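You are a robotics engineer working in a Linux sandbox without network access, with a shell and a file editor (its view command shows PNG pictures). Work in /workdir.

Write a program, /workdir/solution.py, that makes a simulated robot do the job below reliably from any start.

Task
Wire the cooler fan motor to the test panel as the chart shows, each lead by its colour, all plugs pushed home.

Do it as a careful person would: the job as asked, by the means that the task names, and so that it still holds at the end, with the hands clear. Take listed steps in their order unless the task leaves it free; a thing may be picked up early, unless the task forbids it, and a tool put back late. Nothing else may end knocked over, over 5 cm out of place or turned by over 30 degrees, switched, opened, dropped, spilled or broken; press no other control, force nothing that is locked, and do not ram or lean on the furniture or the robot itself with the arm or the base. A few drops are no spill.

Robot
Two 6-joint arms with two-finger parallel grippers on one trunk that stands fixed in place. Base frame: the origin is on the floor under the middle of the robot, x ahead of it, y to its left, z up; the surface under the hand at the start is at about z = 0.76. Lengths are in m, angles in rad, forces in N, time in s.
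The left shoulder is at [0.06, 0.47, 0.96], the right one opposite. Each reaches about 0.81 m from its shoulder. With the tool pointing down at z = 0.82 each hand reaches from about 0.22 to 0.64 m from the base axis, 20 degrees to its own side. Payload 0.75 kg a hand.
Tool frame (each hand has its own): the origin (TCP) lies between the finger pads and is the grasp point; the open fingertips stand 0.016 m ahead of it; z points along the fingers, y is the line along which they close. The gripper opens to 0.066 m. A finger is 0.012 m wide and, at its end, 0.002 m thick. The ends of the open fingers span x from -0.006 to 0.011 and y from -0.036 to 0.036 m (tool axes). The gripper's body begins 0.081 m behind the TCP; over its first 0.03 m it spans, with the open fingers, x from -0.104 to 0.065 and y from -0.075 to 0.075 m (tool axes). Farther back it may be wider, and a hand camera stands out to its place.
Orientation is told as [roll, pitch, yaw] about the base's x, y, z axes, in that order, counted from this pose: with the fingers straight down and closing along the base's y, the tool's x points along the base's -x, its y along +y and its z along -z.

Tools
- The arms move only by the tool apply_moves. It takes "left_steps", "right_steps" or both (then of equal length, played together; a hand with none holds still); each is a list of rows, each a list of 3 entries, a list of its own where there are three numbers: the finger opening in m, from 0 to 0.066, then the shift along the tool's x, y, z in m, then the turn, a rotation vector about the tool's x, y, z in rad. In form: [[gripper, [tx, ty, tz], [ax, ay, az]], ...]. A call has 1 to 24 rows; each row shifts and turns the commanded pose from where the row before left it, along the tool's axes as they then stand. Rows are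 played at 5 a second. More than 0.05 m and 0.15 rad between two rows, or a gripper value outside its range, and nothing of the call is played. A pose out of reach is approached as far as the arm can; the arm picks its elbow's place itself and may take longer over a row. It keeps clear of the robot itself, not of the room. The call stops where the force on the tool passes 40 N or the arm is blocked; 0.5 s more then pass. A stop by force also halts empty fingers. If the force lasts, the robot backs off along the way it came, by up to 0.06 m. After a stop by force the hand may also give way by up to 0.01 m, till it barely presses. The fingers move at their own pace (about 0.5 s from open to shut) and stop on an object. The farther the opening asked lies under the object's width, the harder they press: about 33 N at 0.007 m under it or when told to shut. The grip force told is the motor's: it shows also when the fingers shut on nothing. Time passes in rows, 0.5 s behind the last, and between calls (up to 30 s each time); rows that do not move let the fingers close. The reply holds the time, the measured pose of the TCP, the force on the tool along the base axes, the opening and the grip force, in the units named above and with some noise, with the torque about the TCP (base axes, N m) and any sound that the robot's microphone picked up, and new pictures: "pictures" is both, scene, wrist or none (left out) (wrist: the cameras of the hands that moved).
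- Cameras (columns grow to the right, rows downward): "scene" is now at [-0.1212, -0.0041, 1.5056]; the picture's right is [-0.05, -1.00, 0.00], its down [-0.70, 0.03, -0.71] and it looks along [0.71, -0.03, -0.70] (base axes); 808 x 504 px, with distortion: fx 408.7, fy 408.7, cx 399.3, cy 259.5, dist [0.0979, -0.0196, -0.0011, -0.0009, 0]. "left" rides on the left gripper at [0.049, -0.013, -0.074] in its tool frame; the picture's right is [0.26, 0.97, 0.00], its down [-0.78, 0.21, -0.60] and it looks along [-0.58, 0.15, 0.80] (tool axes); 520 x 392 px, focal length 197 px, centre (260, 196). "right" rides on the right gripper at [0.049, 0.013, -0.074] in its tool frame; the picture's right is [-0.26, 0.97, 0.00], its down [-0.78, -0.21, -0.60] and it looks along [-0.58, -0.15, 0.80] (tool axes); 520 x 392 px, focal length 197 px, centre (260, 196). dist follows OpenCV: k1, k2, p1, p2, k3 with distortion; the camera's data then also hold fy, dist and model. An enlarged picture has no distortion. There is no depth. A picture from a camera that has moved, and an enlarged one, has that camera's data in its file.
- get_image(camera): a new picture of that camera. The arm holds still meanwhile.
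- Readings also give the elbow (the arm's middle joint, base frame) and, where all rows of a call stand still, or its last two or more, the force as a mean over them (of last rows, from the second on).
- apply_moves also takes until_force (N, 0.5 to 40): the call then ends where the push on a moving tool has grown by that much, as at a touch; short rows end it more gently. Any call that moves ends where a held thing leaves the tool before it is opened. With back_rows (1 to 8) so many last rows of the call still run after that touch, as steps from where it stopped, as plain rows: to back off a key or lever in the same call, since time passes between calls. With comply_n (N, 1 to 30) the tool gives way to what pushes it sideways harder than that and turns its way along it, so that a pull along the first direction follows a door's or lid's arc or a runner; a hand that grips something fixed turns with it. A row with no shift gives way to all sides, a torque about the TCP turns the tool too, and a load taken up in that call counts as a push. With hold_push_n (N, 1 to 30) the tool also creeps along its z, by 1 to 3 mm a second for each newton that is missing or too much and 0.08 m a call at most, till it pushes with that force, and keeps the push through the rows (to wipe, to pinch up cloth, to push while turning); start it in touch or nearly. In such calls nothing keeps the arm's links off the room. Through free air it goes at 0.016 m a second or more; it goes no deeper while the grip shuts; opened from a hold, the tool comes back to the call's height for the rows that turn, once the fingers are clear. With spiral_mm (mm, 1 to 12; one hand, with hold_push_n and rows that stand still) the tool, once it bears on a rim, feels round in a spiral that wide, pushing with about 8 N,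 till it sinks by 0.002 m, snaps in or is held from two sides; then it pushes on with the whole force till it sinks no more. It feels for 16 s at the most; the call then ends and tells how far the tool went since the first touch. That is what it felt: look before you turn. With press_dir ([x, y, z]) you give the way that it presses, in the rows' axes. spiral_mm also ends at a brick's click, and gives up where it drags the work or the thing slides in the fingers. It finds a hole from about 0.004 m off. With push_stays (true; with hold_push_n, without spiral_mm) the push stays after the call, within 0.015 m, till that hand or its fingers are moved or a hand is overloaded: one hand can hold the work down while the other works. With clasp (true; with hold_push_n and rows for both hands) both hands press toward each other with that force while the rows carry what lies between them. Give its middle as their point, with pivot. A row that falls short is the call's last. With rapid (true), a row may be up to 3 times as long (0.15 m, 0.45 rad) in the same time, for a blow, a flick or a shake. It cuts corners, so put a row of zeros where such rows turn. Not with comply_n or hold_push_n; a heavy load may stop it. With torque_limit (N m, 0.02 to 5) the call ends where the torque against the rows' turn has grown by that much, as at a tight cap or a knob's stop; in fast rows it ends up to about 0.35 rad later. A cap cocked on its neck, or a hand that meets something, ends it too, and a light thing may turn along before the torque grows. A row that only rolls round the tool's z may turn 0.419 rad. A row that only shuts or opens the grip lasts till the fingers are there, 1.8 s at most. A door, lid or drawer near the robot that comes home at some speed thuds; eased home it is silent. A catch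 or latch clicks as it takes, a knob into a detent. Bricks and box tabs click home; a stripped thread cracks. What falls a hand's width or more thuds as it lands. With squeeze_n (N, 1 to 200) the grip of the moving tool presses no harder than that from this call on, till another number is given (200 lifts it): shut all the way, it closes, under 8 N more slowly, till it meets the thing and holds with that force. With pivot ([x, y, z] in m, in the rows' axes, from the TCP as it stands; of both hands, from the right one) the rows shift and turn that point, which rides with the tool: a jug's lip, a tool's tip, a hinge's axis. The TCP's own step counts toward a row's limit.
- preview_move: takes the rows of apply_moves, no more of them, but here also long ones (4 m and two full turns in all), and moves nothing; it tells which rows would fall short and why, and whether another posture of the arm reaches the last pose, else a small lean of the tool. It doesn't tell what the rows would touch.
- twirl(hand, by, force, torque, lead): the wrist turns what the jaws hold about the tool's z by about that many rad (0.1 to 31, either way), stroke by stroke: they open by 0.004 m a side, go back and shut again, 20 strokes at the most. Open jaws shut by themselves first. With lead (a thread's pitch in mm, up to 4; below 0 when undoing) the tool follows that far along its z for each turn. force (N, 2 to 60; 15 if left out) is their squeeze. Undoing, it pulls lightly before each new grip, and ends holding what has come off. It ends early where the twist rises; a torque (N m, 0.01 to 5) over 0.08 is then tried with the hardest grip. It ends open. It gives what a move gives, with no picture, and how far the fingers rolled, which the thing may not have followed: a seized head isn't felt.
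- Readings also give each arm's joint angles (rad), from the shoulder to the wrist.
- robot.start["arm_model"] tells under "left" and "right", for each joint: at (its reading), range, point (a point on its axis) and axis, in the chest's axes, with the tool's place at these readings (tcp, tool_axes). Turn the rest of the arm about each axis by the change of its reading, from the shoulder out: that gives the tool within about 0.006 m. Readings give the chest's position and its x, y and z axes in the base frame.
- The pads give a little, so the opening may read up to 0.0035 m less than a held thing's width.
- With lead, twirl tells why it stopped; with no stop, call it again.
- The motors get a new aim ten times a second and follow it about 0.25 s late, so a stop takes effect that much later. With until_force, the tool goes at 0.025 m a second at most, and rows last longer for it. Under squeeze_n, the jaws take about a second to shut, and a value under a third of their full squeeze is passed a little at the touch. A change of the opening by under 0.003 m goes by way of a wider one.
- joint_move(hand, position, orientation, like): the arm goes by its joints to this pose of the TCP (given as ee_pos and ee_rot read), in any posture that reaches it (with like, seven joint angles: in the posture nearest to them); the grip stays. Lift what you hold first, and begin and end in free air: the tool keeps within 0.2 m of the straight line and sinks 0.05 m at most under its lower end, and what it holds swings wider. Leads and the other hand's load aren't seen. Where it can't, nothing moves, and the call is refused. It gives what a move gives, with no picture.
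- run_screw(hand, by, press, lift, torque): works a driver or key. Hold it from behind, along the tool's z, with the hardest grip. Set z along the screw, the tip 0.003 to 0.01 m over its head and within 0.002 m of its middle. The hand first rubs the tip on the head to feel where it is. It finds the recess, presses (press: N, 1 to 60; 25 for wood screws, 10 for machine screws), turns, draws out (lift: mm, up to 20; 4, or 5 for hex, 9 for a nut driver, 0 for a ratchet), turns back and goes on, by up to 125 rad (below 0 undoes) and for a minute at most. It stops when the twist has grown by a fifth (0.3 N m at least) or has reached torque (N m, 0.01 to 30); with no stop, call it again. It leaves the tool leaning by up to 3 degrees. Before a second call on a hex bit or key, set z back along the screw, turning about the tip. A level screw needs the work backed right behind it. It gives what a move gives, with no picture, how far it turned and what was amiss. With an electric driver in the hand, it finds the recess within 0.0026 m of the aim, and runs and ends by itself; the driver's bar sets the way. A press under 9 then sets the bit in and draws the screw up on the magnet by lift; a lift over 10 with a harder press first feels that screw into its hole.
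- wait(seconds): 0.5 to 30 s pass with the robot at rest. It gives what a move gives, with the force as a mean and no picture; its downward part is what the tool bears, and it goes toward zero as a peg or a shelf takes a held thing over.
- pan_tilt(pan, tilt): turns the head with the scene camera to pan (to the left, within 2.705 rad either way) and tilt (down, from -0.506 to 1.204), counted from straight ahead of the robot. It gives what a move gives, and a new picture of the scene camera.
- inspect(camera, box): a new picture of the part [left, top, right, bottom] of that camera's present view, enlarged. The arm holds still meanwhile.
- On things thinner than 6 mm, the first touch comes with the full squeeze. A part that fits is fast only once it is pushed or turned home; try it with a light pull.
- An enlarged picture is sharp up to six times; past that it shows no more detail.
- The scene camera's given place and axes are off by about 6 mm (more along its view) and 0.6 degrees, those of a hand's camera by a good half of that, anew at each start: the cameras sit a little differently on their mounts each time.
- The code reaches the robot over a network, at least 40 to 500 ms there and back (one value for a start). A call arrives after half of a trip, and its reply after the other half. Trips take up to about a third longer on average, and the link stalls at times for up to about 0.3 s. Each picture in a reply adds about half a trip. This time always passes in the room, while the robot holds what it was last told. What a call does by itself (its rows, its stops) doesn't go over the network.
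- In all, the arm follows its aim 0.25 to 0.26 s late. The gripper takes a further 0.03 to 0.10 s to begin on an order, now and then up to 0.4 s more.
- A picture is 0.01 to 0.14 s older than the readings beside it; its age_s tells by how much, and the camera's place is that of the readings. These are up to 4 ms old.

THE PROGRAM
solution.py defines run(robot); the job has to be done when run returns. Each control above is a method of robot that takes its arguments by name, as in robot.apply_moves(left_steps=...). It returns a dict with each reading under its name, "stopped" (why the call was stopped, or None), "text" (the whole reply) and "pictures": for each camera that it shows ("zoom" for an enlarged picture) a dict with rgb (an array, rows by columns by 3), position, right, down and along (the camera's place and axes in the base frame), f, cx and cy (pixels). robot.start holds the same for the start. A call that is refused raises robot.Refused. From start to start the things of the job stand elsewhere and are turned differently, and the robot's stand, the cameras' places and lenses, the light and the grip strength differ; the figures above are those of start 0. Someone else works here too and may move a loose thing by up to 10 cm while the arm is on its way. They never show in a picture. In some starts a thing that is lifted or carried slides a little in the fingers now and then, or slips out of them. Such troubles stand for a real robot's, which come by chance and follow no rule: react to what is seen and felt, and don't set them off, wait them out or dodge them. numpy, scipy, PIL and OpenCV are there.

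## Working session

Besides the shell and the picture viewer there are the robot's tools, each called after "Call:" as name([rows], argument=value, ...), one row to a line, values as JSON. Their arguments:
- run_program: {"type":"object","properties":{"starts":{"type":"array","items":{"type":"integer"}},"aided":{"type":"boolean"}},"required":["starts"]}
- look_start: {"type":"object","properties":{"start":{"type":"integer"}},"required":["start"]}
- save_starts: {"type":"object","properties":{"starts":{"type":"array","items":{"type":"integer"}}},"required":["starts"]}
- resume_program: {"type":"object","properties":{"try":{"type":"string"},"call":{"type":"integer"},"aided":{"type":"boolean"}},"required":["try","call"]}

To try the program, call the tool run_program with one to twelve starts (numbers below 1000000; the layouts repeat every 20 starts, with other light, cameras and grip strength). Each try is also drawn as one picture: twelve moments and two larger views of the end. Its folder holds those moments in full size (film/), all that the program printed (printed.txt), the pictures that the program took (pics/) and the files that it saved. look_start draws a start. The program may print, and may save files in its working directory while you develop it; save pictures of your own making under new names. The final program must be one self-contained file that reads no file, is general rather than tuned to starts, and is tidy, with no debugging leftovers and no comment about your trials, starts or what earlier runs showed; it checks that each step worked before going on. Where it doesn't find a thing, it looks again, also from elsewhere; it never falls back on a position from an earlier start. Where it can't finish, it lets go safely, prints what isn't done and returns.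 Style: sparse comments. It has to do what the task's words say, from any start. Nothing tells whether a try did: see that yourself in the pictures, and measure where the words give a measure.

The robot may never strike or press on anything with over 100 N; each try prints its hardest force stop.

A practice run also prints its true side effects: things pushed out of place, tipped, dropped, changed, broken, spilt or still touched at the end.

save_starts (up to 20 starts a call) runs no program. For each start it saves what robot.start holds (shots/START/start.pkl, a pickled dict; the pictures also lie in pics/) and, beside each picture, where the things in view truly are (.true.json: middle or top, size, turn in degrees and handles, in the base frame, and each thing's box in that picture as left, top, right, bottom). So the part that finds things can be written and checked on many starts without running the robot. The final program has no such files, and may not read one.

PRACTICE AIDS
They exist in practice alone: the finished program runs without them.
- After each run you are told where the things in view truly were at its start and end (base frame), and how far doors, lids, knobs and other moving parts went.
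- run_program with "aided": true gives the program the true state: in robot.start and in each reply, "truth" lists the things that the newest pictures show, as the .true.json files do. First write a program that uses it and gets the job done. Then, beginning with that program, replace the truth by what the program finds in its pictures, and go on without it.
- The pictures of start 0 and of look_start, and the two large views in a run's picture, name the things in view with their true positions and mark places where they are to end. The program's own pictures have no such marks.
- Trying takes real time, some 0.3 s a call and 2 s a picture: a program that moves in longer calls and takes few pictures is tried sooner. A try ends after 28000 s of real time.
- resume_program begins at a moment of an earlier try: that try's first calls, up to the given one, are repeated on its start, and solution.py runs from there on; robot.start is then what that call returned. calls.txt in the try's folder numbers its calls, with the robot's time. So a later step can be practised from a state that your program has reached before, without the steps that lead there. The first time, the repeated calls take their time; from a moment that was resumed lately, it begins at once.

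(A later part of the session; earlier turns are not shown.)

```bash
cd /workdir && cat src/d_plan.py
```

```text
Plan = namedtuple('Plan', 'cost hand tilt skew plug socket')
TILTS = np.radians([10, 16, 21, 26, 31, 36])
SKEWS = np.radians([-36, -24, -12, 0, 12, 24, 36])
ROLLS = np.radians([-40, -30, -20, -10, 0, 10, 20, 30, 40])
JAW, RELEASE, HOVER, PIN = 0.026, 0.02, 0.07, TIP - HALF
# Before a socket the plug waits low and nose up, so that its wire stays off the robot's platform.
WAITING = dict(gap=0.025, rise=0.04, nose=0.2)
# Loops from sockets this far ahead hang clear of the platform; no unit is shifted by more than the leeway.
ROOMY, LEEWAY = 0.38, 0.039


def mesh(*values):
    return [a.ravel() for a in np.meshgrid(*values, indexing='ij')]


def flat(points, z=0.0):
    return points * [1, 1, 0] + np.multiply.outer(z, UP)


def grasp_pose(centre, yaw, tilt):
    """The tool with its fingertips on the table, to either side of a lying plug."""
    ahead = 0.006 * np.cos(tilt) + 0.016 * np.sin(tilt) - 0.007
    height = 0.011 * np.sin(tilt) + 0.016 * np.cos(tilt)
    return flat(centre, TABLE + height) - np.asarray(ahead)[..., None] * heading(yaw), stance(yaw, tilt)


def usual_hold(tilt):
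    p, rot = grasp_pose(np.zeros(3), 0.0, tilt)
    return Plug(apply(flip(rot), (TABLE + RADIUS) * UP - p), rot[..., 0, :], 0.0)


class Scout(Rig):
    """Finds the motor, the panel and the plugs."""

    def overlook(self, point, focal=1150):
        box = zoom_box(View(self.scene).project(point), self.scene, focal / self.scene['f'])
        return self.world.settle(View(self.robot.inspect(camera='scene', box=box)['pictures']['zoom']))

    def hidden(self, points, margin=0.0):
        """Whether the motor or the panel stands between the head camera and these points."""
        rays = self.views[0].place - points
        steps = np.arange(0, 0.27, 0.01)[:, None] * (rays / rays[..., 2:])[..., None, :]
        return self.distance(points[..., None, :] + steps).min(-1) < margin

    def locate(self, views, units=ROWS):
        """Brings the poses of the units up to date; tells whether their free sockets were all found."""
        discs, complete = [dark_discs(view) for view in views], True
        for name in units:
            free = [socket for socket in ROWS[name][0] if socket not in self.seated]
            enough = min(len(free), max(3, len(free) - 2))
            found = [self.world.match(view, blobs, free) if self.located else {} for view, blobs in zip(views, discs)]
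            if max(map(len, found)) < enough:
                rows = [find_row(view, blobs, name, free) for view, blobs in zip(views, discs) if len(blobs)]
                pose, hits = max(rows, key=lambda row: len(row[1]), default=(None, {}))
                if len(hits) >= max(enough, 2) and not (self.located and norm(pose[:2] - self.world.frame(name)[0][:2]) > 0.13):
                    self.world.reset(name, pose)
                    found = [self.world.match(view, blobs, free) for view, blobs in zip(views, discs)]
            complete &= max(map(len, found)) >= enough
            for i, view in enumerate(views):
                if len(found[i]) >= min(2, len(free)):
                    self.world.learn(view, found[i])
                    used = np.array(list(found[i].values())).reshape(-1, 1, 2)
                    discs[i] = discs[i][np.all(norm(discs[i][:, :2] - used) > 1, 0)]
        return complete

    def look(self):
        for hand in HANDS:
            self.park(hand)
        for tilt, x in ((0.9, 0.42), (0.75, 0.55), (1.05, 0.35)):
            if self.scene is None:
                self.state = self.robot.pan_tilt(pan=0.0, tilt=tilt)
                self.scene = self.state['pictures']['scene']
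            self.views = [self.overlook(np.array([x, y, TABLE])) for y in (0, 0.3, -0.3)]
            if self.locate(self.views) or self.located:
                self.located = True
                self.table = TableMap([self.world.settle(view) for view in self.views], self.hidden)
                return
            self.scene = None
        raise Setback('the sockets of the motor and the panel are not to be seen')

    def socketed(self, view, name):
        """Fits the plug that should sit in a socket."""
        inward = self.world.frame(name)[1]
        start = Plug(self.world.socket(name) - HALF * inward, inward, 0)
        looks = ('black', 'grey', 'dark') if COLOUR[name] == 'black' else (COLOUR[name],)
        fits = [fit_plug(view, look, start, level_frame(inward), [0.004, 0.003, 0.0003, 0.03, 0.005]) for look in looks]
        return max(fits, key=lambda fit: fit.score)

    def loose_plugs(self, colour, views):
        found = [plug for view in views for plug in lying_plugs(view, colour, TableMap.LOW + 0.04, TableMap.HIGH - 0.04)
                 if plug.score > 0.6 and self.distance(plug.centre) > 0.008
                 and (view.hand or not self.hidden(plug.centre) and self.table.around(plug.centre) > 0.4)]
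        plugs = []
        for plug in sorted(found, key=lambda plug: -plug.score):
            if all(norm(plug.centre - other.centre) > 0.011 for other in plugs):
                plugs.append(plug)
        return plugs[:len(set(CHART[colour]) - self.seated)]

    def visit(self, hand, points, yaw, dip, far, cost):
        """Takes a picture from the best of these ways for a hand's camera to look at a point, if any will do."""
        rot = stance(yaw, np.pi / 2 - dip - 0.2 + 0 * yaw)
        eye = points - far[:, None] * (np.cos(dip) * heading(yaw) - np.sin(dip) * UP)
        q = self.solve(hand, eye - rot @ EYE[hand], rot)
        cost = (cost + self.strain(hand, q, 0.066) + penalty(self.clearance(hand, q, 0.066), 0.05, 8)
                + 0.3 * norm(q - self.joints(hand)))
        if not np.isfinite(cost.min()):
            return []
        self.travel(hand, q[cost.argmin()], opening=0.066)
        return [self.glance(hand)]

    def calibrate(self, hand):
        """Shows the sockets to a hand's camera from several sides, to learn where that arm truly stands."""
        views = []
        for swing, dip, far in ((55, 38, 0.34), (25, 58, 0.27), (0, 48, 0.23)):
            origin, inward, left = self.world.frame('panel')
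            more, turn, aside = mesh((0, 0.03, 0.06), np.radians([0, 10, 20]), (0.06, 0.1, 0.14))
            yaw = bearing(inward) - SIDE[hand] * (np.radians(swing) + turn)
            for view in self.visit(hand, origin + np.outer(SIDE[hand] * aside, left), yaw, np.radians(dip), far + more,
                                   5 * more + turn + 3 * np.abs(aside - 0.08)):
                views.append(view)
                self.sight(view, 3)
        for side in (1, -1) if views else ():
            corner, pixel, clarity = fingertip([self.world.settle(view) for view in views], side)
            if clarity > 0.25:
                self.world.learn_mount(views[-1], corner, pixel)
        self.park(hand)

    def search(self, colour):
        """Looks for a lead's loose plugs with the hands' cameras."""
        plugs = []
        for hand in HANDS:
            for x, y in ((0.26, 0.06), (0.28, 0.3), (0.5, 0.3)):
                yaw, far = mesh(np.radians([0, -30, -60, -90]) * SIDE[hand], (0.26, 0.3, 0.34))
                views = self.visit(hand, np.array([x, SIDE[hand] * y, TABLE]), yaw, 1.2, far, 10 * far)
                plugs = self.loose_plugs(colour, views)
                if plugs:
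                    break
            self.park(hand)
            if plugs:
                break
        return plugs

    def strays(self, colour, plug, views):
        """Where the views agree on another lead in the way of the fingers: distances aside of a plug, and heights."""
        s, t, h = mesh(np.arange(-0.034, 0.011, 0.002), np.arange(-0.016, 0.017, 0.002), np.arange(0.002, 0.045, 0.002))
        points = flat(plug.centre, TABLE) + np.stack([s, t, h], -1) @ level_frame(unit(flat(plug.axis)))
        found = np.zeros(len(points), bool)
        for other in set(CHART) - {colour, 'black'}:
            votes, vetoed = 0, False
            for view in views:
                pixels, blur = view.project(points), int(0.003 * view.scale(plug.centre)) | 1
                shown = view.shows(pixels) & ~view.behind_fingers(points, 0.002)
                there = sample(cv2.dilate(view.mask(other), np.ones((blur, blur))), pixels) > 0.5
                votes, vetoed = votes + (shown & there) * (2 if view.hand else 1), vetoed | shown & ~there
            found |= (votes > 2) & ~vetoed & (s > -0.011 - 0.5 * h)
        return np.abs(t[found]), h[found]

    def sight(self, view, least):
        """Takes in the free sockets that a hand's camera shows."""
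        found = self.world.match(view, dark_discs(view), [name for name in OWNER if name not in self.seated])
        if len(found) < least:
            return {}
        self.world.learn(view, found)
        return found


class Planner(Scout):
    """Chooses arm, grasp and posture."""

    def __init__(self, robot):
        super().__init__(robot)
        self.failed, self.undone = [], dict.fromkeys(CHART, 0)

    def facing(self, name, held, roll, gap, rise=0.0, nose=0.0):
        """The tool with a held plug in line with a socket and its tip this far before the face."""
        _, inward, left = self.world.frame(name)
        rot = stance(bearing(inward), np.arcsin(held.axis[..., 2]), roll)
        rot = spin(-nose * left) @ between(apply(rot, held.axis), inward) @ rot
        return self.world.socket(name) - gap * inward + rise * UP - apply(rot, held.centre + TIP * held.axis), rot

    def insertions(self, hand, name, held, roll):
        """The cost of each way into a socket, and the readings at which it begins."""
        seat, front, waiting = (self.solve(hand, *self.facing(name, held, roll, **where))
                                for where in (dict(gap=-PIN), dict(gap=0.024), WAITING))
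        soft = np.maximum(self.softness(hand, seat, self.world.frame(name)[1]) / 0.003 - 1, 0)
        cost = (self.strain(hand, seat, RELEASE, close=True, skip=name) + 5 * soft ** 2
                + penalty(self.arms[hand].bend(seat), 1.2, 10)
                + sum(self.strain(hand, q, 0.01, close=True, skip=name) for q in (front, waiting)) / 2)
        return cost + 1.5 * roll ** 2 + 3 * np.maximum(norm(seat - waiting) + norm(seat - front) - 1.0, 0), waiting

    def grasps(self, hand, centre, yaw, tilt):
        """The cost of each way to grasp a lying plug, and the readings at which it begins."""
        p, rot = grasp_pose(centre, yaw, tilt)
        low, high = self.solve(hand, p, rot), self.solve(hand, p + HOVER * UP, rot)
        spheres = hand_spheres(JAW)
        centres = p[..., None, :] + spheres[:, :3] @ flip(rot)
        undersides = (centres - spheres[:, 3:] * UP)[..., 2:, :]
        crowding = (self.table.may_be_filled(undersides) * ramp(undersides[..., 2], 0.88, 0.8)).max(-1)
        passing = self.distance(flat(centres[..., :2, :], SOCKET_Z), self.seated).min(-1)
        return (self.strain(hand, low, JAW, close=True) + self.strain(hand, high, JAW) / 2 + 4 * crowding
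                + penalty(passing, 0.013, 12) + 3 * np.maximum(norm(high - low) - 0.7, 0)), high

    def entangled(self, colour, plug):
        """Whether other wires lie where the fingers close."""
        points = plug.centre + patch(range(-14, 10, 3), (-14, -11, -8, 8, 11, 14)) @ level_frame(plug.axis)[:2]
        return any(self.table.at(layer, points).sum() > 2 for other, layer in self.table.leads.items()
                   if other not in (colour, 'black'))

    def plan(self, plug, socket, hands=HANDS):
        """The best way to take a lying plug to a socket, or with no socket just to pick it up."""
        plans, dip = [], -np.arcsin(plug.axis[2])
        for hand in hands:
            tilt, skew = mesh(TILTS, SKEWS)
            cost, q = self.grasps(hand, plug.centre, bearing(plug.axis) + skew, tilt - dip)
            cost = cost + 4 * (tilt - 0.45) ** 2 + 6 * skew ** 2 + 0.1 * norm(q - self.rest(hand))
            for old in self.failed:
                if old.hand == hand and norm(old.plug.centre - plug.centre) < 0.008:
                    cost += 1.5 + 2 * (np.abs(skew - old.skew) < 0.1)
            if socket:
                held_tilt, roll = mesh(TILTS, ROLLS)
                after, goal = self.insertions(hand, socket, usual_hold(held_tilt), roll)
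                cost += np.where(tilt[:, None] == held_tilt, after + 0.04 * norm(q[:, None] - goal) ** 2, np.inf).min(1)
            i = cost.argmin()
            plans.append(Plan(cost[i], hand, tilt[i] - dip, skew[i], plug, socket))
        return min(plans, key=lambda plan: plan.cost)

    def mouth(self, name):
        """Where the wire leaves a plug in this socket."""
        return self.world.socket(name) - 0.045 * self.world.frame(name)[1]

    def spots(self):
        """Open places on the table, with a cost for how narrow each is."""
        x, y = mesh(np.arange(0.23, 0.56, 0.015), np.arange(-0.44, 0.45, 0.025))
        points = np.stack([x, y, 0 * x + TABLE + RADIUS], -1)
        taken = ~self.table.bare | np.any(list(self.table.leads.values()), 0)
        room = self.table.at(self.table.room(taken), points)
        keep = (self.table.around(points) > 0.6) & (self.distance(points, self.seated) > 0.045)
        return points[keep], penalty(room[keep], 0.035, 4)

    def onward(self, centres, yaws, socket):
        """The cost of taking plugs that lay like this to a socket."""
        costs = []
        for hand, tilt in product(HANDS, TILTS[[2, 3, 4]]):
            after, goal = self.insertions(hand, socket, usual_hold(tilt), ROLLS)
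            if np.isfinite(after.min()):
                cost, q = self.grasps(hand, centres, yaws, tilt + 0 * yaws)
                costs.append(cost + (after + 0.04 * norm(q[:, None] - goal) ** 2).min(1))
        return np.min(costs + [np.full(len(centres), np.inf)], 0)

    def sideways(self, name):
        """The direction along the faces from a socket toward the one at its lead's other end."""
        left = unit(sum(self.world.frame(owner)[2] for owner in ROWS))
        return left * np.sign((self.world.socket(PARTNER[name]) - self.world.socket(name)) @ left)

    def ends(self, colour):
        """A lead's free sockets in working order. A short lead between the units begins where there is
        less room, and at its other end when it has to be laid anew."""
        first, second = CHART[colour]
        run = self.world.socket(second) - self.world.socket(first)
        if OWNER[first] != OWNER[second] and norm(run) < 0.15 and (run[0] < -0.045) != self.undone[colour] % 2:
            first, second = second, first
        return [name for name in (first, second) if name not in self.seated]

    def choose(self, colour, plugs, candidates):
        """The next step with a lead, if any; a plug that no arm can take to its socket is moved."""
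        free, plans = self.ends(colour), []
        for plug in candidates:
            doubt = 3 * self.entangled(colour, plug) + 4 * max(0.85 - plug.score, 0)
            side = np.cross(plug.axis, sum(other.centre - plug.centre for other in plugs)) @ UP
            for name in free + [None]:
                plan = self.plan(plug, name)
                extra = (side * self.sideways(name)[1] < 0) + 7 * (name != free[0]) if name else 12
                plans.append(plan._replace(cost=plan.cost + doubt + extra))
        return min((plan for plan in plans if np.isfinite(plan.cost)), key=lambda plan: plan.cost, default=None)

    def buries(self, colour, other):
        """Whether this lead's loop would come to lie over a loose plug of the other."""
        name = CHART[colour][0]
        start, way = self.world.socket(name), self.sideways(name)
        width = (self.world.socket(PARTNER[name]) - start) @ way
        return any(-0.04 < (plug.centre - start) @ way < width + 0.04 and plug.centre[0] < start[0] + 0.02
                   for plug in self.loose_plugs(other, self.views))

    def front(self, points, depth):
        """These points, set at a depth before the faces of the motor and the panel."""
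        points = flat(points, SOCKET_Z)
        ahead = np.arange(0.6, 0.2, -0.004)
        lines = points[..., None, :] * [0, 1, 1] + ahead[:, None] * [1, 0, 0]
        first = np.where(self.distance(lines) < depth, ahead, points[..., :1] - depth).min(-1)
        return points * [0, 1, 1] + first[..., None] * [1, 0, 0]

    def landings(self, colour, name, shift):
        """Places for a lead's free plug while the other goes into this socket, the best first."""
        start, way = self.world.socket(name), self.sideways(name)
        reach = np.arange(0.6 * LENGTH[colour], 0.05, -0.015)
        legs = np.array([(self.world.socket(taken) - start) @ way for taken in self.seated | {name}])
        cost = penalty(np.abs(reach[:, None] - 0.03 - legs), 0.08).sum(1) - 0.5 * reach
        points = start + (reach[np.argsort(cost)[:8], None] - abs(shift) / 2) * way
        return self.front(points, np.clip(self.world.socket(PARTNER[name])[0] - 0.27, 0.05, 0.075) + shift / 2)

    def lift_spots(self, point, ahead):
        """Places over which to lift a lead whose plug was taken here, the best first."""
        behind = flat(point - 0.08 * ahead)
        return behind + np.linspace(0, 0.6, 5)[:, None] * (np.array([0.3, behind[1], 0]) - behind)

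    def aloft(self, hand, colour, spots, yaw):
        """The readings at which a held lead's free plug hangs clear over one of the spots (the first if
        it can), and those at which that plug stands on the table."""
        index, turn, nose, height = mesh(range(len(spots)), np.radians(np.arange(-90, 91, 15)),
                                         np.radians(np.arange(20, 71, 10)), (0.09, 0.05))
        touch = TABLE + LENGTH[colour] + 0.07 - 0.055 * (1 - np.sin(nose))
        p = flat(spots[index], touch) + 0.06 * np.cos(nose)[:, None] * heading(yaw + turn)
        rot = stance(yaw + turn, np.arcsin(self.held[hand].axis[2]) + nose)
        high, low = self.solve(hand, p + np.outer(height, UP), rot), self.solve(hand, p - 0.02 * UP, rot)
        cost = (self.strain(hand, high, 0.01) + self.strain(hand, low, 0.01) + 2 * turn ** 2 + 2 * (nose - 0.9) ** 2
                + 0.5 * index - 50 * height + 0.2 * norm(high - self.joints(hand)) ** 2 + norm(high - low) ** 2)
        if not np.isfinite(cost.min()):
            raise Setback(f'the {hand} arm cannot lift the {colour} lead clear')
        return high[cost.argmin()], low[cost.argmin()]

    def drawn_out(self, hand, colour, name, end):
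        """The readings at which a held lead lies stretched from its other end past this socket."""
        (_, inward, left), held = self.world.frame(name), self.held[hand]
        p, rot = self.facing(name, held, 0.0, **WAITING)
        side = np.sign((p - end) @ left)
        spare = max(LENGTH[colour] - 0.08 - abs((p - end) @ left), 0)
        share, turn, rise, nose = mesh((1, 0.7, 0.4, 0), (0, 0.3, 0.6), (0.01, 0.03, 0.06), (0.2, 0.4, 0.6))
        q = self.solve(hand, p + np.outer(side * spare * share, left) + np.outer(rise, UP),
                       stance(bearing(inward) + side * turn, np.arcsin(held.axis[2]) + nose))
        return q[np.argmin(self.strain(hand, q, 0.01) + 6 * (1 - share) - turn + 15 * rise - nose)]
```

```bash
cd /workdir && cat src/e_job.py
```

```text
class Job(Planner):
    """Picks the plugs up and pushes them home."""

    def __init__(self, robot):
        super().__init__(robot)
        self.hangs, self.steps, self.misses = (dict.fromkeys(CHART, 0) for _ in range(3))
        self.colour, self.shunned, self.places, self.cramped = None, [], {}, list(ROWS)

    def spot(self, hand, colour, plug, reach):
        """Finds a lying plug again with the hand's camera."""
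        view = self.zoom(hand, plug.centre, 1.6)
        found = [other for other in lying_plugs(view, colour, plug.centre - reach, plug.centre + reach)
                 if other.score > 0.55 and other.axis @ unit(flat(plug.axis)) > 0.85]
        if not found:
            raise Setback(f'the {colour} plug is not where it was seen')
        return view, propped(view, colour, min(found, key=lambda other: norm(other.centre - plug.centre) - 0.04 * other.score))

    def touch_down(self, hand, p, rot):
        """Lowers the tool until it meets the table, which is expected at p."""
        for _ in range(3):
            before = self.tool(hand)[0][2]
            touched = self.line(hand, p - 0.012 * UP, rot, until_force=6)
            height = self.tool(hand)[0][2]
            if touched and (height < p[2] + 0.002 or before - height < 0.002):
                break
        return height - p[2]

    def examine(self, hand, colour):
        """Measures how the plug sits between the fingers."""
        (p, rot), held = self.tool(hand), self.held[hand]
        view = self.zoom(hand, p + rot @ (held.centre + 0.012 * held.axis), 2.4)
        fit = held_plug(view, colour, held)
        if fit.score > max(0.5, min(held.score - 0.15, 0.7)):
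            self.held[hand] = held = fit
        proud = HALF + (held.centre - [-0.006, 0, 0.016]) @ held.axis
        if not 0.001 < proud < 0.025 or not 0.05 < held.axis[2] < 0.75:
            raise Setback(f'the {colour} plug sits badly in the fingers')
        return view

    def pick(self, colour, plan):
        hand, plug = plan.hand, plan.plug

        def pose(rise):
            p, rot = grasp_pose(plug.centre, bearing(plug.axis) + plan.skew, plan.tilt)
            return p + rise * UP, rot

        self.travel(hand, self.solve(hand, *pose(HOVER)), opening=JAW)
        views = list(self.views)
        for reach in (0.025, 0.012, 0.012):
            view, plug = self.spot(hand, colour, plug, reach)
            views.append(view)
            turned = abs(plug.axis[2] - plan.plug.axis[2]) > 0.07
            if turned:
                better = self.plan(plug, plan.socket, [hand])
                plan = better if np.isfinite(better.cost) else plan._replace(plug=plug)
            if reach < 0.02 and not turned:
                break
            self.line(hand, *pose(0.024))
        aside, height = self.strays(colour, plug, views)
        if self.misses[colour] < 4 and np.sum(aside < np.where(height > 0.021, 0.001, 0.007)) > 10:
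            self.shunned.append(plug.centre)
            raise Setback(f'another lead lies across the {colour} plug')
        if len(aside) > 12:
            # Shut fingers pass between the wires, and part them as they open.
            self.line(hand, *pose(0.05))
            self.grip(hand, 0.002)
            self.line(hand, *pose(plug.centre[2] - TABLE + RADIUS + 0.005), pace=0.3)
            self.grip(hand, 0.019 + 0.017 * abs(np.tan(plan.skew)))
        elif norm(self.tool(hand)[0] - pose(0.024)[0]) > 0.003:
            self.line(hand, *pose(0.016))
        if self.touch_down(hand, *pose(0)) > 0.008:
            raise Setback('the fingers came down on something')
        self.take(hand, colour, usual_hold(plan.tilt - np.arcsin(plug.axis[2])))
        self.line(hand, *pose(0.045))
        self.examine(hand, colour)

    def take(self, hand, colour, hold):
        self.grip(hand, 0.0)
        if not 0.0075 < self.width(hand) < 0.0118:
            raise Setback(f'the fingers did not close on the {colour} plug alone')
        self.held[hand] = hold

    def unplug(self, name, latched=True):
        """Draws a plug out of its socket; tells which hand has it."""
        colour, hold = COLOUR[name], usual_hold(0.45)
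        ways = {hand: self.insertions(hand, name, hold, ROLLS) for hand in HANDS}
        hand = min(HANDS, key=lambda hand: ways[hand][0].min())
        cost, q = ways[hand]
        if not np.isfinite(cost.min()):
            raise Setback(f'no hand can get at the plug in {name}')
        roll, inward = ROLLS[cost.argmin()], self.world.frame(name)[1]
        self.travel(hand, q[cost.argmin()], opening=RELEASE + 0.004)
        for rise in (0.03, 0.016):
            self.line(hand, *self.facing(name, hold, roll, -PIN, rise))
            view = self.zoom(hand, self.world.socket(name) - HALF * inward, 1.6)
            plug = self.socketed(view, name)
            if plug.score > 0.5:
                self.world.loosen(OWNER[name], [0.001, 0.001, 0.005])
                self.world.learn(view, {name: view.project(plug.centre + HALF * inward)}, 0.0006)
        self.line(hand, *self.facing(name, hold, roll, -PIN), pace=0.3)
        self.take(hand, colour, hold)
        popped = self.pull(hand, name)
        self.world.loosen(OWNER[name], [0.004, 0.002, 0.03])
        if latched and not popped:
            self.let_go(hand, RELEASE)
            raise Setback(f'the plug did not come out of {name}')
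        self.seated.discard(name)
        self.back_off(hand, 0.035)
        self.heard.clear()
        self.examine(hand, colour)
        return hand

    def lay(self, hand, colour):
        """Puts the held plug down where it can be taken to its socket."""
        held, free = self.held[hand], self.ends(colour)
        anchor, here = self.anchor(colour), self.tool(hand)[0]
        centres, cost = self.spots()
        cost += 5 * norm(centres - here)
        if anchor is not None:
            cost += penalty(LENGTH[colour] - norm(centres - anchor), 0.13, 30)
        index, yaw = mesh(np.argsort(cost)[:120], np.radians(np.arange(-150, 151, 30)))
        tilt = np.clip(np.arcsin(held.axis[2]), 0.1, 0.7)
        own, q = self.grasps(hand, centres[index], yaw, tilt + 0 * yaw)
        cost = cost[index] + own + 0.2 * norm(q - self.joints(hand)) ** 2
        few = np.argsort(cost)[:500]
        i = few[np.argmin(cost[few] + np.minimum(self.onward(centres[index[few]], yaw[few], free[0]), 20))]
        if np.isfinite(cost[i]):
            self.travel(hand, q[i], anchor=anchor)
            self.touch_down(hand, *grasp_pose(centres[index[i]], yaw[i], tilt))
        self.let_go(hand)

    def let_go(self, hand, opening=JAW):
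        self.grip(hand, opening)
        p, rot = self.tool(hand)
        self.line(hand, p - 0.03 * rot[:, 2] + 0.025 * UP)

    def anchor(self, colour):
        return next((self.mouth(name) for name in CHART[colour] if name in self.seated), None)

    def hang(self, hand, colour, name, shift):
        """Carries a lead hanging free, and lays it out from near its second socket past its first."""
        p, rot = self.tool(hand)
        ahead = unit(flat(rot @ self.held[hand].axis))
        self.line(hand, flat(p - 0.04 * ahead, TABLE + 0.15), pace=1.0)
        high, low = self.aloft(hand, colour, self.lift_spots(p, ahead), bearing(ahead))
        self.travel(hand, low)
        self.glide(hand, high, 0.25)
        high, low = self.aloft(hand, colour, self.landings(colour, name, shift), bearing(self.world.frame(name)[1]))
        self.travel(hand, high, pace=0)
        self.glide(hand, low, 0)
        self.glide(hand, self.drawn_out(hand, colour, name, self.tool(hand)[0]), 0.6)

    def approach(self, hand, name):
        """The roll with which to enter a socket, and the readings at which to wait before it."""
        cost, q = self.insertions(hand, name, self.held[hand], ROLLS)
        i = np.argmin(cost + 0.04 * norm(q - self.joints(hand)) ** 2)
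        if not np.isfinite(cost[i]):
            raise Setback(f'the plug cannot be brought to {name} as it is held')
        return ROLLS[i], q[i]

    def aim(self, hand, colour, name, roll, gap, reach):
        """Holds the plug just before a socket and measures both; tells whether the socket was seen."""
        p, rot = self.facing(name, self.held[hand], roll, gap)
        self.line(hand, p - 0.25 * EYE[hand][1] * rot[:, 1] * (gap + 0.01) / 0.03, rot)
        view = self.examine(hand, colour)
        centre, share = fit_disc(view, self.world.socket(name), self.world.frame(name)[2], reach)
        if share > 0.25:
            self.world.learn(view, {name: view.project(centre)}, 0.0004)
        return share > 0.25

    def tip(self, hand, name):
        """Where the held plug's tip stands from a socket: inward, to the left and up."""
        (p, rot), held = self.tool(hand), self.held[hand]
        return level_frame(self.world.frame(name)[1]) @ (p + rot @ (held.centre + TIP * held.axis) - self.world.socket(name))

    def nudge(self, hand, name, ahead, astray, load):
        """Steps along a socket's axis and back toward it, adding load to the push; gives the push then read."""
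        frame, jac = level_frame(self.world.frame(name)[1]), self.arms[hand].jacobian(self.joints(hand))
        step = np.r_[np.r_[ahead, -0.8 * astray] @ frame, 0, 0, 0]
        reply = self.shift_aim(hand, np.linalg.solve(jac, step) + load * frame[0] @ jac[:3] / self.STIFFNESS)
        return np.inf if reply['stopped'] else -frame[0] @ reply[hand + '_force']

    def relax(self, hand, slack):
        self.shift_aim(hand, np.clip(slack, -self.FRICTION, self.FRICTION) - self.lag[hand])

    def regrip(self, hand, name):
        """Lets a half-entered plug line itself up with its socket."""
        held = self.held[hand]
        self.grip(hand, 0.015)
        axis = unit(self.world.frame(name)[1] @ self.tool(hand)[1] * [1, 0, 1])
        self.take(hand, COLOUR[name], held._replace(axis=axis))

    def push(self, hand, name, roll, rise):
        """Feeds the pin in, steering the hand back on the axis at every step; tells whether it snapped home."""
        self.line(hand, *self.facing(name, self.held[hand], roll, 0.007, rise), pace=0.3)
        slack, mark = self.lag[hand], len(self.heard)
        idle = -self.world.frame(name)[1] @ self.state[hand + '_force']
        tip, origin, free, stuck, eased, met = self.tip(hand, name), np.zeros(3), 1.0, 0, False, 0.0
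        for _ in range(45):
            inside = tip[0] > 0.003
            astray = tip[1:] - np.clip(tip[1:], -0.0015, 0.0015) if inside else tip[1:] - [0, rise]
            load = (1 - free) * (2.5 if inside else 1.5 if stuck < 3 else 0)
            force = self.nudge(hand, name, 0.0005 + 0.002 * free, astray, load)
            before, tip = tip, self.tip(hand, name) - origin
            if tip[0] < -0.002:
                idle = min(force, 20)
            else:
                free = ramp(tip[0] - before[0], 0.0003, 0.002)
                stuck += free < 0.5
            if 'snap' in self.heard[mark:] or tip[0] < 0.003 and (stuck > 5 or force - idle > 10):
                break
            # A pin that enters goes on under a growing push; one on the rim stops dead.
            met = tip[0] if force - idle < 3.5 else met
            entered = eased or tip[0] > max(0.006, met + 0.0025)
            if entered and not eased and (force - idle > 13.5 or tip[0] > PIN):
                self.relax(hand, slack)
                self.regrip(hand, name)
                tip, eased, free = np.array([min(tip[0], 0.009), 0, 0]), True, 0.0
                origin = self.tip(hand, name) - tip
            elif force - idle > (24 if entered else 17) or tip[0] > PIN + 0.004 or norm(tip[1:]) > 0.005:
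                break
        self.relax(hand, slack)
        return self.heard[mark:][-1:] == ['snap']

    def pull(self, hand, name):
        """Draws the held plug back a little in the same way; tells whether it popped free."""
        self.relax(hand, np.zeros(6))
        origin, mark, tip, free = self.tip(hand, name), len(self.heard), np.zeros(3), 0.0
        for _ in range(16):
            force = self.nudge(hand, name, -0.0005 - 0.001 * free, tip[1:] - np.clip(tip[1:], -0.001, 0.001), 2.5 * (free - 1))
            before, tip = tip, self.tip(hand, name) - origin
            free = ramp(before[0] - tip[0], 0.0003, 0.002)
            if 'pop' in self.heard[mark:] or abs(force) > 28 or tip[0] < -0.011:
                break
        self.relax(hand, self.lag[hand])
        return 'pop' in self.heard[mark:]

    def back_off(self, hand, distance):
        p, rot = self.tool(hand)
        self.line(hand, p - distance * rot @ self.held[hand].axis, pace=0.3)

    def insert(self, hand, colour, name):
        roll, q = self.approach(hand, name)
        self.travel(hand, q, pace=0.7, anchor=self.anchor(colour), berth=0.02)
        self.world.loosen(OWNER[name], [0.001, 0.001, 0.005])
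        self.sight(self.glance(hand), 1)
        for rise in (0.0003, 0.0008, -0.001, 0.002, -0.002, 0.0003):
            seen = [self.aim(hand, colour, name, roll, gap, reach) for gap, reach in ((0.024, 0.008), (0.014, 0.004))]
            if not any(seen):
                self.world.loosen(OWNER[name], [0.02, 0.02, 0.05])
                raise Setback(f'{name} is not where it was seen')
            home = self.push(hand, name, roll, rise)
            self.world.loosen(OWNER[name], [0.001, 0.001, 0.01])
            if home:
                self.seated.add(name)
                self.let_go(hand, RELEASE)
                return
            self.back_off(hand, 0.03)
            self.world.loosen(OWNER[name], [0.002, 0.002, 0.02])
        raise Setback(f'the {colour} plug did not go into {name}')

    def make_room(self, name):
        """Eases a unit back a little if its leads' loops reach the robot's platform."""
        names, pitch = ROWS[name]
        origin, inward, left = self.world.frame(name)
        frame = level_frame(inward)
        along, aside, _ = frame @ (origin - self.places[name])
        wanted = min(ROOMY - min(self.world.socket(socket)[0] for socket in names), LEEWAY,
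                     np.sqrt(max(LEEWAY ** 2 - aside ** 2, 0)) - along)
        if wanted < 0.008:
            return
        opening = (pitch - 0.002) * (len(names) % 2)
        tilt, roll = mesh(np.radians([25, 32, 39, 46]), np.radians([-20, -10, 0, 10, 20]))
        rot = stance(bearing(inward) + 0 * tilt, tilt, roll)
        p = origin + 0.013 * UP - rot @ [-0.006, 0, 0.016]
        ways = []
        for hand in HANDS:
            low, high = self.solve(hand, p, rot), self.solve(hand, p - 0.025 * inward + 0.05 * UP, rot)
            cost = (self.strain(hand, low, opening, close=True) + self.strain(hand, high, opening) + 12 * roll ** 2
                    + 1000 * self.softness(hand, low, inward))
            ways.append((cost.min(), hand, cost.argmin(), high))
        cost, hand, i, high = min(ways)
        if not np.isfinite(cost):
            return
        self.travel(hand, high[i], opening=opening, berth=0.02)
        self.line(hand, p[i] - 0.012 * inward, rot[i], pace=0.4)
        slack, tip, free = self.lag[hand], frame @ (self.tool(hand)[0] - p[i]), 1.0
        for _ in range(50):
            force = self.nudge(hand, name, 0.0005 + 0.0025 * free, tip[1:], 2 * (1 - free))
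            before, tip = tip, frame @ (self.tool(hand)[0] - p[i])
            free = ramp(tip[0] - before[0], 0.0003, 0.002)
            if tip[0] > wanted - 0.003 or force > 32 or norm(tip[1:]) > 0.008:
                break
        self.relax(hand, slack)
        self.world.x[self.world.part[name]][:2] += max(tip[0], 0) * inward[:2]
        self.world.loosen(name, [0.003, 0.003, 0.04])
        self.line(hand, self.tool(hand)[0] - 0.02 * inward + 0.05 * UP)

    def audit(self):
        """Strikes off plugs that have left their sockets; after a stray pop, gives the one that stands out most."""
        gone = {name for view in self.views for name in self.world.match(view, dark_discs(view), sorted(self.seated))
                if self.socketed(view, name).score < 0.5}
        self.seated -= gone
        popped, self.heard = 'pop' in self.heard, []
        if gone or not popped or not self.seated:
            return None

        def depth(name):
            plug = max((self.socketed(view, name) for view in self.views), key=lambda plug: plug.score)
            return (plug.centre - self.world.socket(name)) @ plug.axis if plug.score > 0.4 else 0
        return min(self.seated, key=depth)

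    def advance(self, colour):
        """Does the next thing that this lead needs."""
        plugs = self.loose_plugs(colour, self.views) or self.search(colour)
        open_plugs = [plug for plug in plugs
                      if self.misses[colour] > 3 or all(norm(plug.centre - point) > 0.012 for point in self.shunned)]
        plan = self.choose(colour, plugs, open_plugs)
        taken = [name for name in CHART[colour] if name in self.seated]
        if taken and (plan is None or self.misses[colour] % 4 == 3):
            hand, stays = self.unplug(taken[0]), False
            self.undone[colour] += 1
            name = self.ends(colour)[0]
        elif plan is None:
            raise Setback(f'no hand can get at a loose {colour} plug')
        else:
            self.failed.append(plan)
            self.pick(colour, plan)
            hand, name = self.failed.pop().hand, plan.socket
            if name is None:
                return self.lay(hand, colour)
            offsets = [plug.centre - self.mouth(name) for plug in plugs if plug is not plan.plug]
            stays = taken or any(offset @ self.sideways(name) > 0.06 and norm(offset) < 0.9 * LENGTH[colour]
                                 for offset in offsets)
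        if not stays:
            self.approach(hand, name)
            self.hang(hand, colour, name, (0, 0.03, -0.02)[self.hangs[colour] % 3])
            self.hangs[colour] += 1
        self.insert(hand, colour, name)

    def recover(self):
        """Puts down what a hand still holds, and lifts the hands off the table."""
        for hand in HANDS:
            try:
                if self.held[hand]:
                    self.lay(hand, self.colour)
                elif self.tool(hand)[0][2] < 0.83:
                    self.let_go(hand)
            except Setback as trouble:
                print(trouble)
                self.grip(hand, JAW)

    def next_lead(self):
        """A lead that is begun comes first, then one that lies where the next loop will go."""
        todo = [colour for colour in CHART if self.ends(colour) and self.steps[colour] < 12]
        todo.sort(key=lambda colour: (len(self.ends(colour)), self.misses[colour] // 3))
        if todo and len(self.ends(todo[0])) == 2 and todo[0] != self.colour:
            todo.sort(key=lambda other, first=todo[0]: other == first or not self.buries(first, other))
        return todo[0] if todo else None

    def step(self):
        """Does the next part of the job that the last look calls for; tells whether there was one."""
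        shaky = self.audit()
        self.colour = colour = COLOUR[shaky] if shaky else self.next_lead()
        if shaky:
            self.insert(self.unplug(shaky, latched=False), colour, shaky)
        elif colour:
            self.steps[colour] += 1
            self.misses[colour] += 1
            self.advance(colour)
            self.misses[colour], self.shunned, self.failed = 0, [], []
        elif self.cramped:
            self.make_room(self.cramped.pop())
        else:
            return False
        return True

    def work(self):
        untried = list(HANDS)
        for _ in range(50):
            try:
                self.look()
                if untried:
                    while untried:
                        self.calibrate(untried.pop(0))
                    continue
                self.places = self.places or {name: self.world.frame(name)[0] for name in ROWS}
                if not self.step():
                    return
            except Setback as trouble:
                print(trouble)
                self.recover()


def run(robot):
    job = Job(robot)
    job.work()
    for colour, names in CHART.items():
        for name in names:
            if name not in job.seated:
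                print(f'Not done: the {colour} lead is not plugged into {name}.')
```

```bash
cd /workdir && cat dev/fake.py dev/fk.py dev/ts.sh dev/tr.sh dev/ed.py; cat /tmp/ds.log; ps aux | grep python | head
```

```text
"""Kinematic stand-in with perfect perception, to shake out errors in the motion logic."""
import sys,pickle,time,json,glob; import numpy as np
exec(open('solution.py').read())
class Fake:
    replay=True
    class Refused(Exception): pass
    def __init__(s,n):
        s.start=pickle.load(open(f'shots/{n}/start.pkl','rb')); s.arms={h:Arm(s.start,h) for h in HANDS}
        s.q={h:s.arms[h].at.copy() for h in HANDS}; s.w={h:0.066 for h in HANDS}; s.t=0; s.path=[]
    def reply(s,stopped=None,**k):
        r=dict(stopped=stopped,text='',pictures={},**k)
        for h in HANDS:
            p,R=s.arms[h].pose(s.q[h]); r[h+'_ee_pos']=p; r[h+'_ee_rot']=Rotation.from_matrix(R@DOWNWARD).as_euler('xyz'); r[h+'_joint angles']=np.insert(s.q[h],2,0); r[h+'_gripper_width']=s.w[h]
        return r
    def apply_moves(s,**k):
        for h in HANDS:
            rows=k.get(h+'_steps',[]); assert len(rows)<=24
            for g,t,a in rows:
                assert norm(np.array(t))<=0.05 and norm(np.array(a))<=0.15
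                p,R=s.arms[h].pose(s.q[h]); p=p+R@t; R=R@spin(a); s.q[h]=s.arms[h].nearest(p,R,s.q[h]); s.w[h]=max(g,0.0101); s.t+=0.2; s.path.append((h,s.q[h],s.w[h]))
                if 'until_force' in k and p[2]<0.779: return s.reply('touch')
        s.t+=0.8
        return s.reply(heard='snap' if 'hold_push_n' in k else None)
n=int(sys.argv[1]); F=Fake(n); TT={}
for f in glob.glob(f'shots/{n}/pics/*true.json'):
    for t in json.load(open(f))['things']: TT[(t['name'],tuple(t['centre']))]=t
PL={c:[] for c in CHART}; POSE={}
for (nm,c),t in TT.items():
    for u,nn,dep in(('panel','fan test panel',0.0625),('motor','cooler fan motor',0.065)):
        if nm==nn: yaw=np.radians(t['yaw']+90); POSE[u]=[*(np.array(c)-dep*heading(yaw))[:2],yaw]
    if 'banana' in nm:
        col=nm.split()[0]; ax=heading(np.radians(t['yaw']+(-90 if col in('yellow','blue') else 90))); PL[col].append(Plug(np.array(c)-0.002*ax,ax,1))
class T(TableMap):
    def __init__(s,job):
        xs, ys = (np.arange(a, b, s.CELL) for a, b in zip(s.LOW, s.HIGH)); s.grid = np.stack(np.meshgrid(xs, ys, TABLE + 0.002, indexing='ij'), -1)[:, :, 0]
        s.bare=(s.grid[...,0]>max(0.21,POSE['panel'][0]-0.17)); s.leads={'red':~np.ones_like(s.bare)}
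    def may_be_filled(s,p): return np.zeros(p.shape[:-1],bool)
def look(s):
    for h in HANDS: s.park(h)
    for u in POSE: s.world.reset(u,POSE[u])
    s.located=True; s.table=T(s); J[0]=s
J=[None]
Job.look=look; Job.glance=lambda s,h:None; Job.sight=lambda s,v,l:{k:0 for k in OWNER}; fingertip=lambda v,s:(0,0,0); World.settle=lambda s,v:v
Job.loose_plugs=lambda s,c,v:list(PL[c])
def spot(s,h,c,p,r):
    PL[c]=[x for x in PL[c] if x is not p]; return p
Job.spot=spot; Job.examine=lambda s,h,c:None
def aim(s,hand,colour,name,roll,gap,reach): s.line(hand,*s.facing(name,s.held[hand],roll,gap)); return True
Job.aim=aim
_d=Job.dangle; _h=Job.hang; LAST=[0]
def dangle(s,h,p,l): LAST[0]=p; _d(s,h,p,l); TRACE.append('      q %s'%s.joints(h))
def hang(s,c,plan,plugs): _h(s,c,plan,plugs); PL[c]=[Plug(flat(LAST[0],0.7657),unit(flat(LAST[0]-s.mouth(plan.socket))),1)]
Job.dangle=dangle; Job.hang=hang; Rig.FRICTION=Rig.FRICTION*0.01
t=time.time(); run(F)
if len(sys.argv)>2: print('\n'.join(x for x in TRACE if any(k in x for k in('choose','dangle',' q ','approach','SETB'))))
j=J[0]; j.seated=set(); C=np.array([(j.clearance(h,q,w,close=True),j.leeway(h,q,w),j.arms[h].slack(q),abs(q[4])) for h,q,w in F.path])
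print(n,'sim %.0f s cpu %.0f'%(F.t,time.time()-t),'calls',len(REC[0].log),'min clear,leeway,slack,q5',C.min(0),C.argmin(0),len(C))
import sys,pickle,time,json,glob; import numpy as np
src=open('dev/fake.py').read(); exec(src[:src.index("n=int(sys.argv[1])")])
Rig.FRICTION=Rig.FRICTION*0.01
class T:
    def may_be_filled(s,p): return np.zeros(p.shape[:-1],bool)
    leads={}
def peek(s,h,c,tag):
    p,rot=s.tool(h); O.append('%s(%d,%d,%d y%d t%d)'%(tag[:2],*(1e3*(p-[0,0,.76])),np.degrees(bearing(rot@[-1,0,1])),np.degrees(np.arccos(-rot[2,2]))))
Job.peek=peek
for n in map(int,sys.argv[1:]):
    F=Fake(n); REC[0]=rec=Recorder(F); J=Job(rec); J.table=T(); J.located=True; TT={}; PL={c:[] for c in CHART}
    for f in glob.glob(f'shots/{n}/pics/*true.json'):
        for t in json.load(open(f))['things']: TT[(t['name'],tuple(t['centre']))]=t
    for (nm,c),t in TT.items():
        for u,nn,dep in(('panel','fan test panel',0.0625),('motor','cooler fan motor',0.065)):
            if nm==nn: yaw=np.radians(t['yaw']+90); J.world.reset(u,[*(np.array(c)-dep*heading(yaw))[:2],yaw])
        if 'banana' in nm:
            col=nm.split()[0]; ax=heading(np.radians(t['yaw']+(-90 if col in('yellow','blue') else 90))); PL[col].append(Plug(np.array(c)-0.002*ax,ax,1))
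    for h in HANDS: J.park(h)
    for c in CHART:
        O=[]; plan=J.choose(c,PL[c],PL[c]); h=plan.hand; p,rot=grasp_pose(plan.plug.centre,bearing(plan.plug.axis)+plan.skew,plan.tilt)
        F.q[h]=J.solve(h,p+0.045*UP,rot); J.state=F.reply(); J.held[h]=usual_hold(plan.tilt); J.opening[h]=0; F.w[h]=0.0101; F.path=[]; J.state=F.reply()
        try:
            J.hang(h,c,plan.socket,0); roll,q=J.approach(h,plan.socket); J.travel(h,q,pace=0.7,berth=0.02); peek(J,h,c,'wa')
        except Setback as e: O.append(str(e))
        C=np.array([(J.clearance(h,q,w),J.leeway(h,q,w),J.arms[h].slack(q)) for h,q,w in F.path])
        print(n,c[:3],h[0],'%.1f'%plan.cost,plan.socket,' '.join(O),'min %.3f %.3f %.2f'%tuple(C.min(0)),'z %d'%(1e3*max(J.arms[h].pose(q)[0][2]-.76 for h,q,w in F.path[-12:])),flush=True)
        J.held[h]=None; J.seated|=set(CHART[c]); F.q[h]=J.rest(h); J.state=F.reply()
#!/bin/sh
# short trace: ts.sh run from to
awk -v a=${2:-20} -v b=${3:-99999} '$1+0>=a && $1+0<=b' /workdir/runs/$1/trace.txt | grep -v "  locate\|fingertip\|force on the tool changed\|choose\|  tip \[\|held_plug\|fit_disc\|sight\|audit\|> look\|> insert\|None snap\|  approach (\|loose_plugs\|TRUTH\|PEEK \(lifted\|hanging\|waiting\|above\|down\)\|> recover\|  spot (\|socketed" | grep -v "\(pick\|insert\|hang\|unplug\) SETBACK" | sed 's/(view, [a-z]*, Plug([^)]*))//; s/touch_down ([a-z]*, \[[^]]*\], R)/td/; s/Plan(//; s/Plug(//; s/  */ /g; s/\[ /[/g' | cut -c1-${W:-110}
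#!/bin/sh
# tr.sh run from to
awk -v a=${2:-20} -v b=${3:-99999} '$1+0>=a && $1+0<=b' /workdir/runs/$1/trace.txt | grep -v "  locate\|fingertip\|  spot (\|force on the tool changed\|choose" | sed 's/(view, [a-z]*, Plug([^)]*))//; s/fit_disc (view, \(\[[^]]*\]\), \[[^]]*\],/disc \1/; s/(view, view, view)//; s/  */ /g; s/\[ /[/g' | cut -c1-${W:-130}
def sub(f,a,b):
    f='/workdir/'+f; s=open(f).read(); assert s.count(a)==1,(f,a,s.count(a)); open(f,'w').write(s.replace(a,b))
def cut(f,a,b,new):
    f='/workdir/'+f; s=open(f).read(); i=s.index(a); j=s.index(b,i) if b else len(s); open(f,'w').write(s[:i]+new+s[j:])
A,B,C,D,E='src/a_base.py','src/b_vision.py','src/c_motion.py','src/d_plan.py','src/e_job.py'
the fingers did not close on the yellow plug alone
the right arm did not get through
the right arm did not get through
the right arm did not get through
016_start42 47
START is not where it was seen
START is not where it was seen
016_start41 44
the right arm did not get through
016_start43 45
the fingers came down on something
the fingers came down on something
the fingers came down on something
the fingers came down on something
the fingers came down on something
the fingers came down on something
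the fingers came down on something
016_start44 39
agent     7361  0.0  0.0   3528  2408 ?        S    00:31   0:00 xargs -P2 -L1 python3 dev/ds2.py
agent     7610  0.0  0.0   4320  2684 ?        S    00:35   0:00 grep python
```

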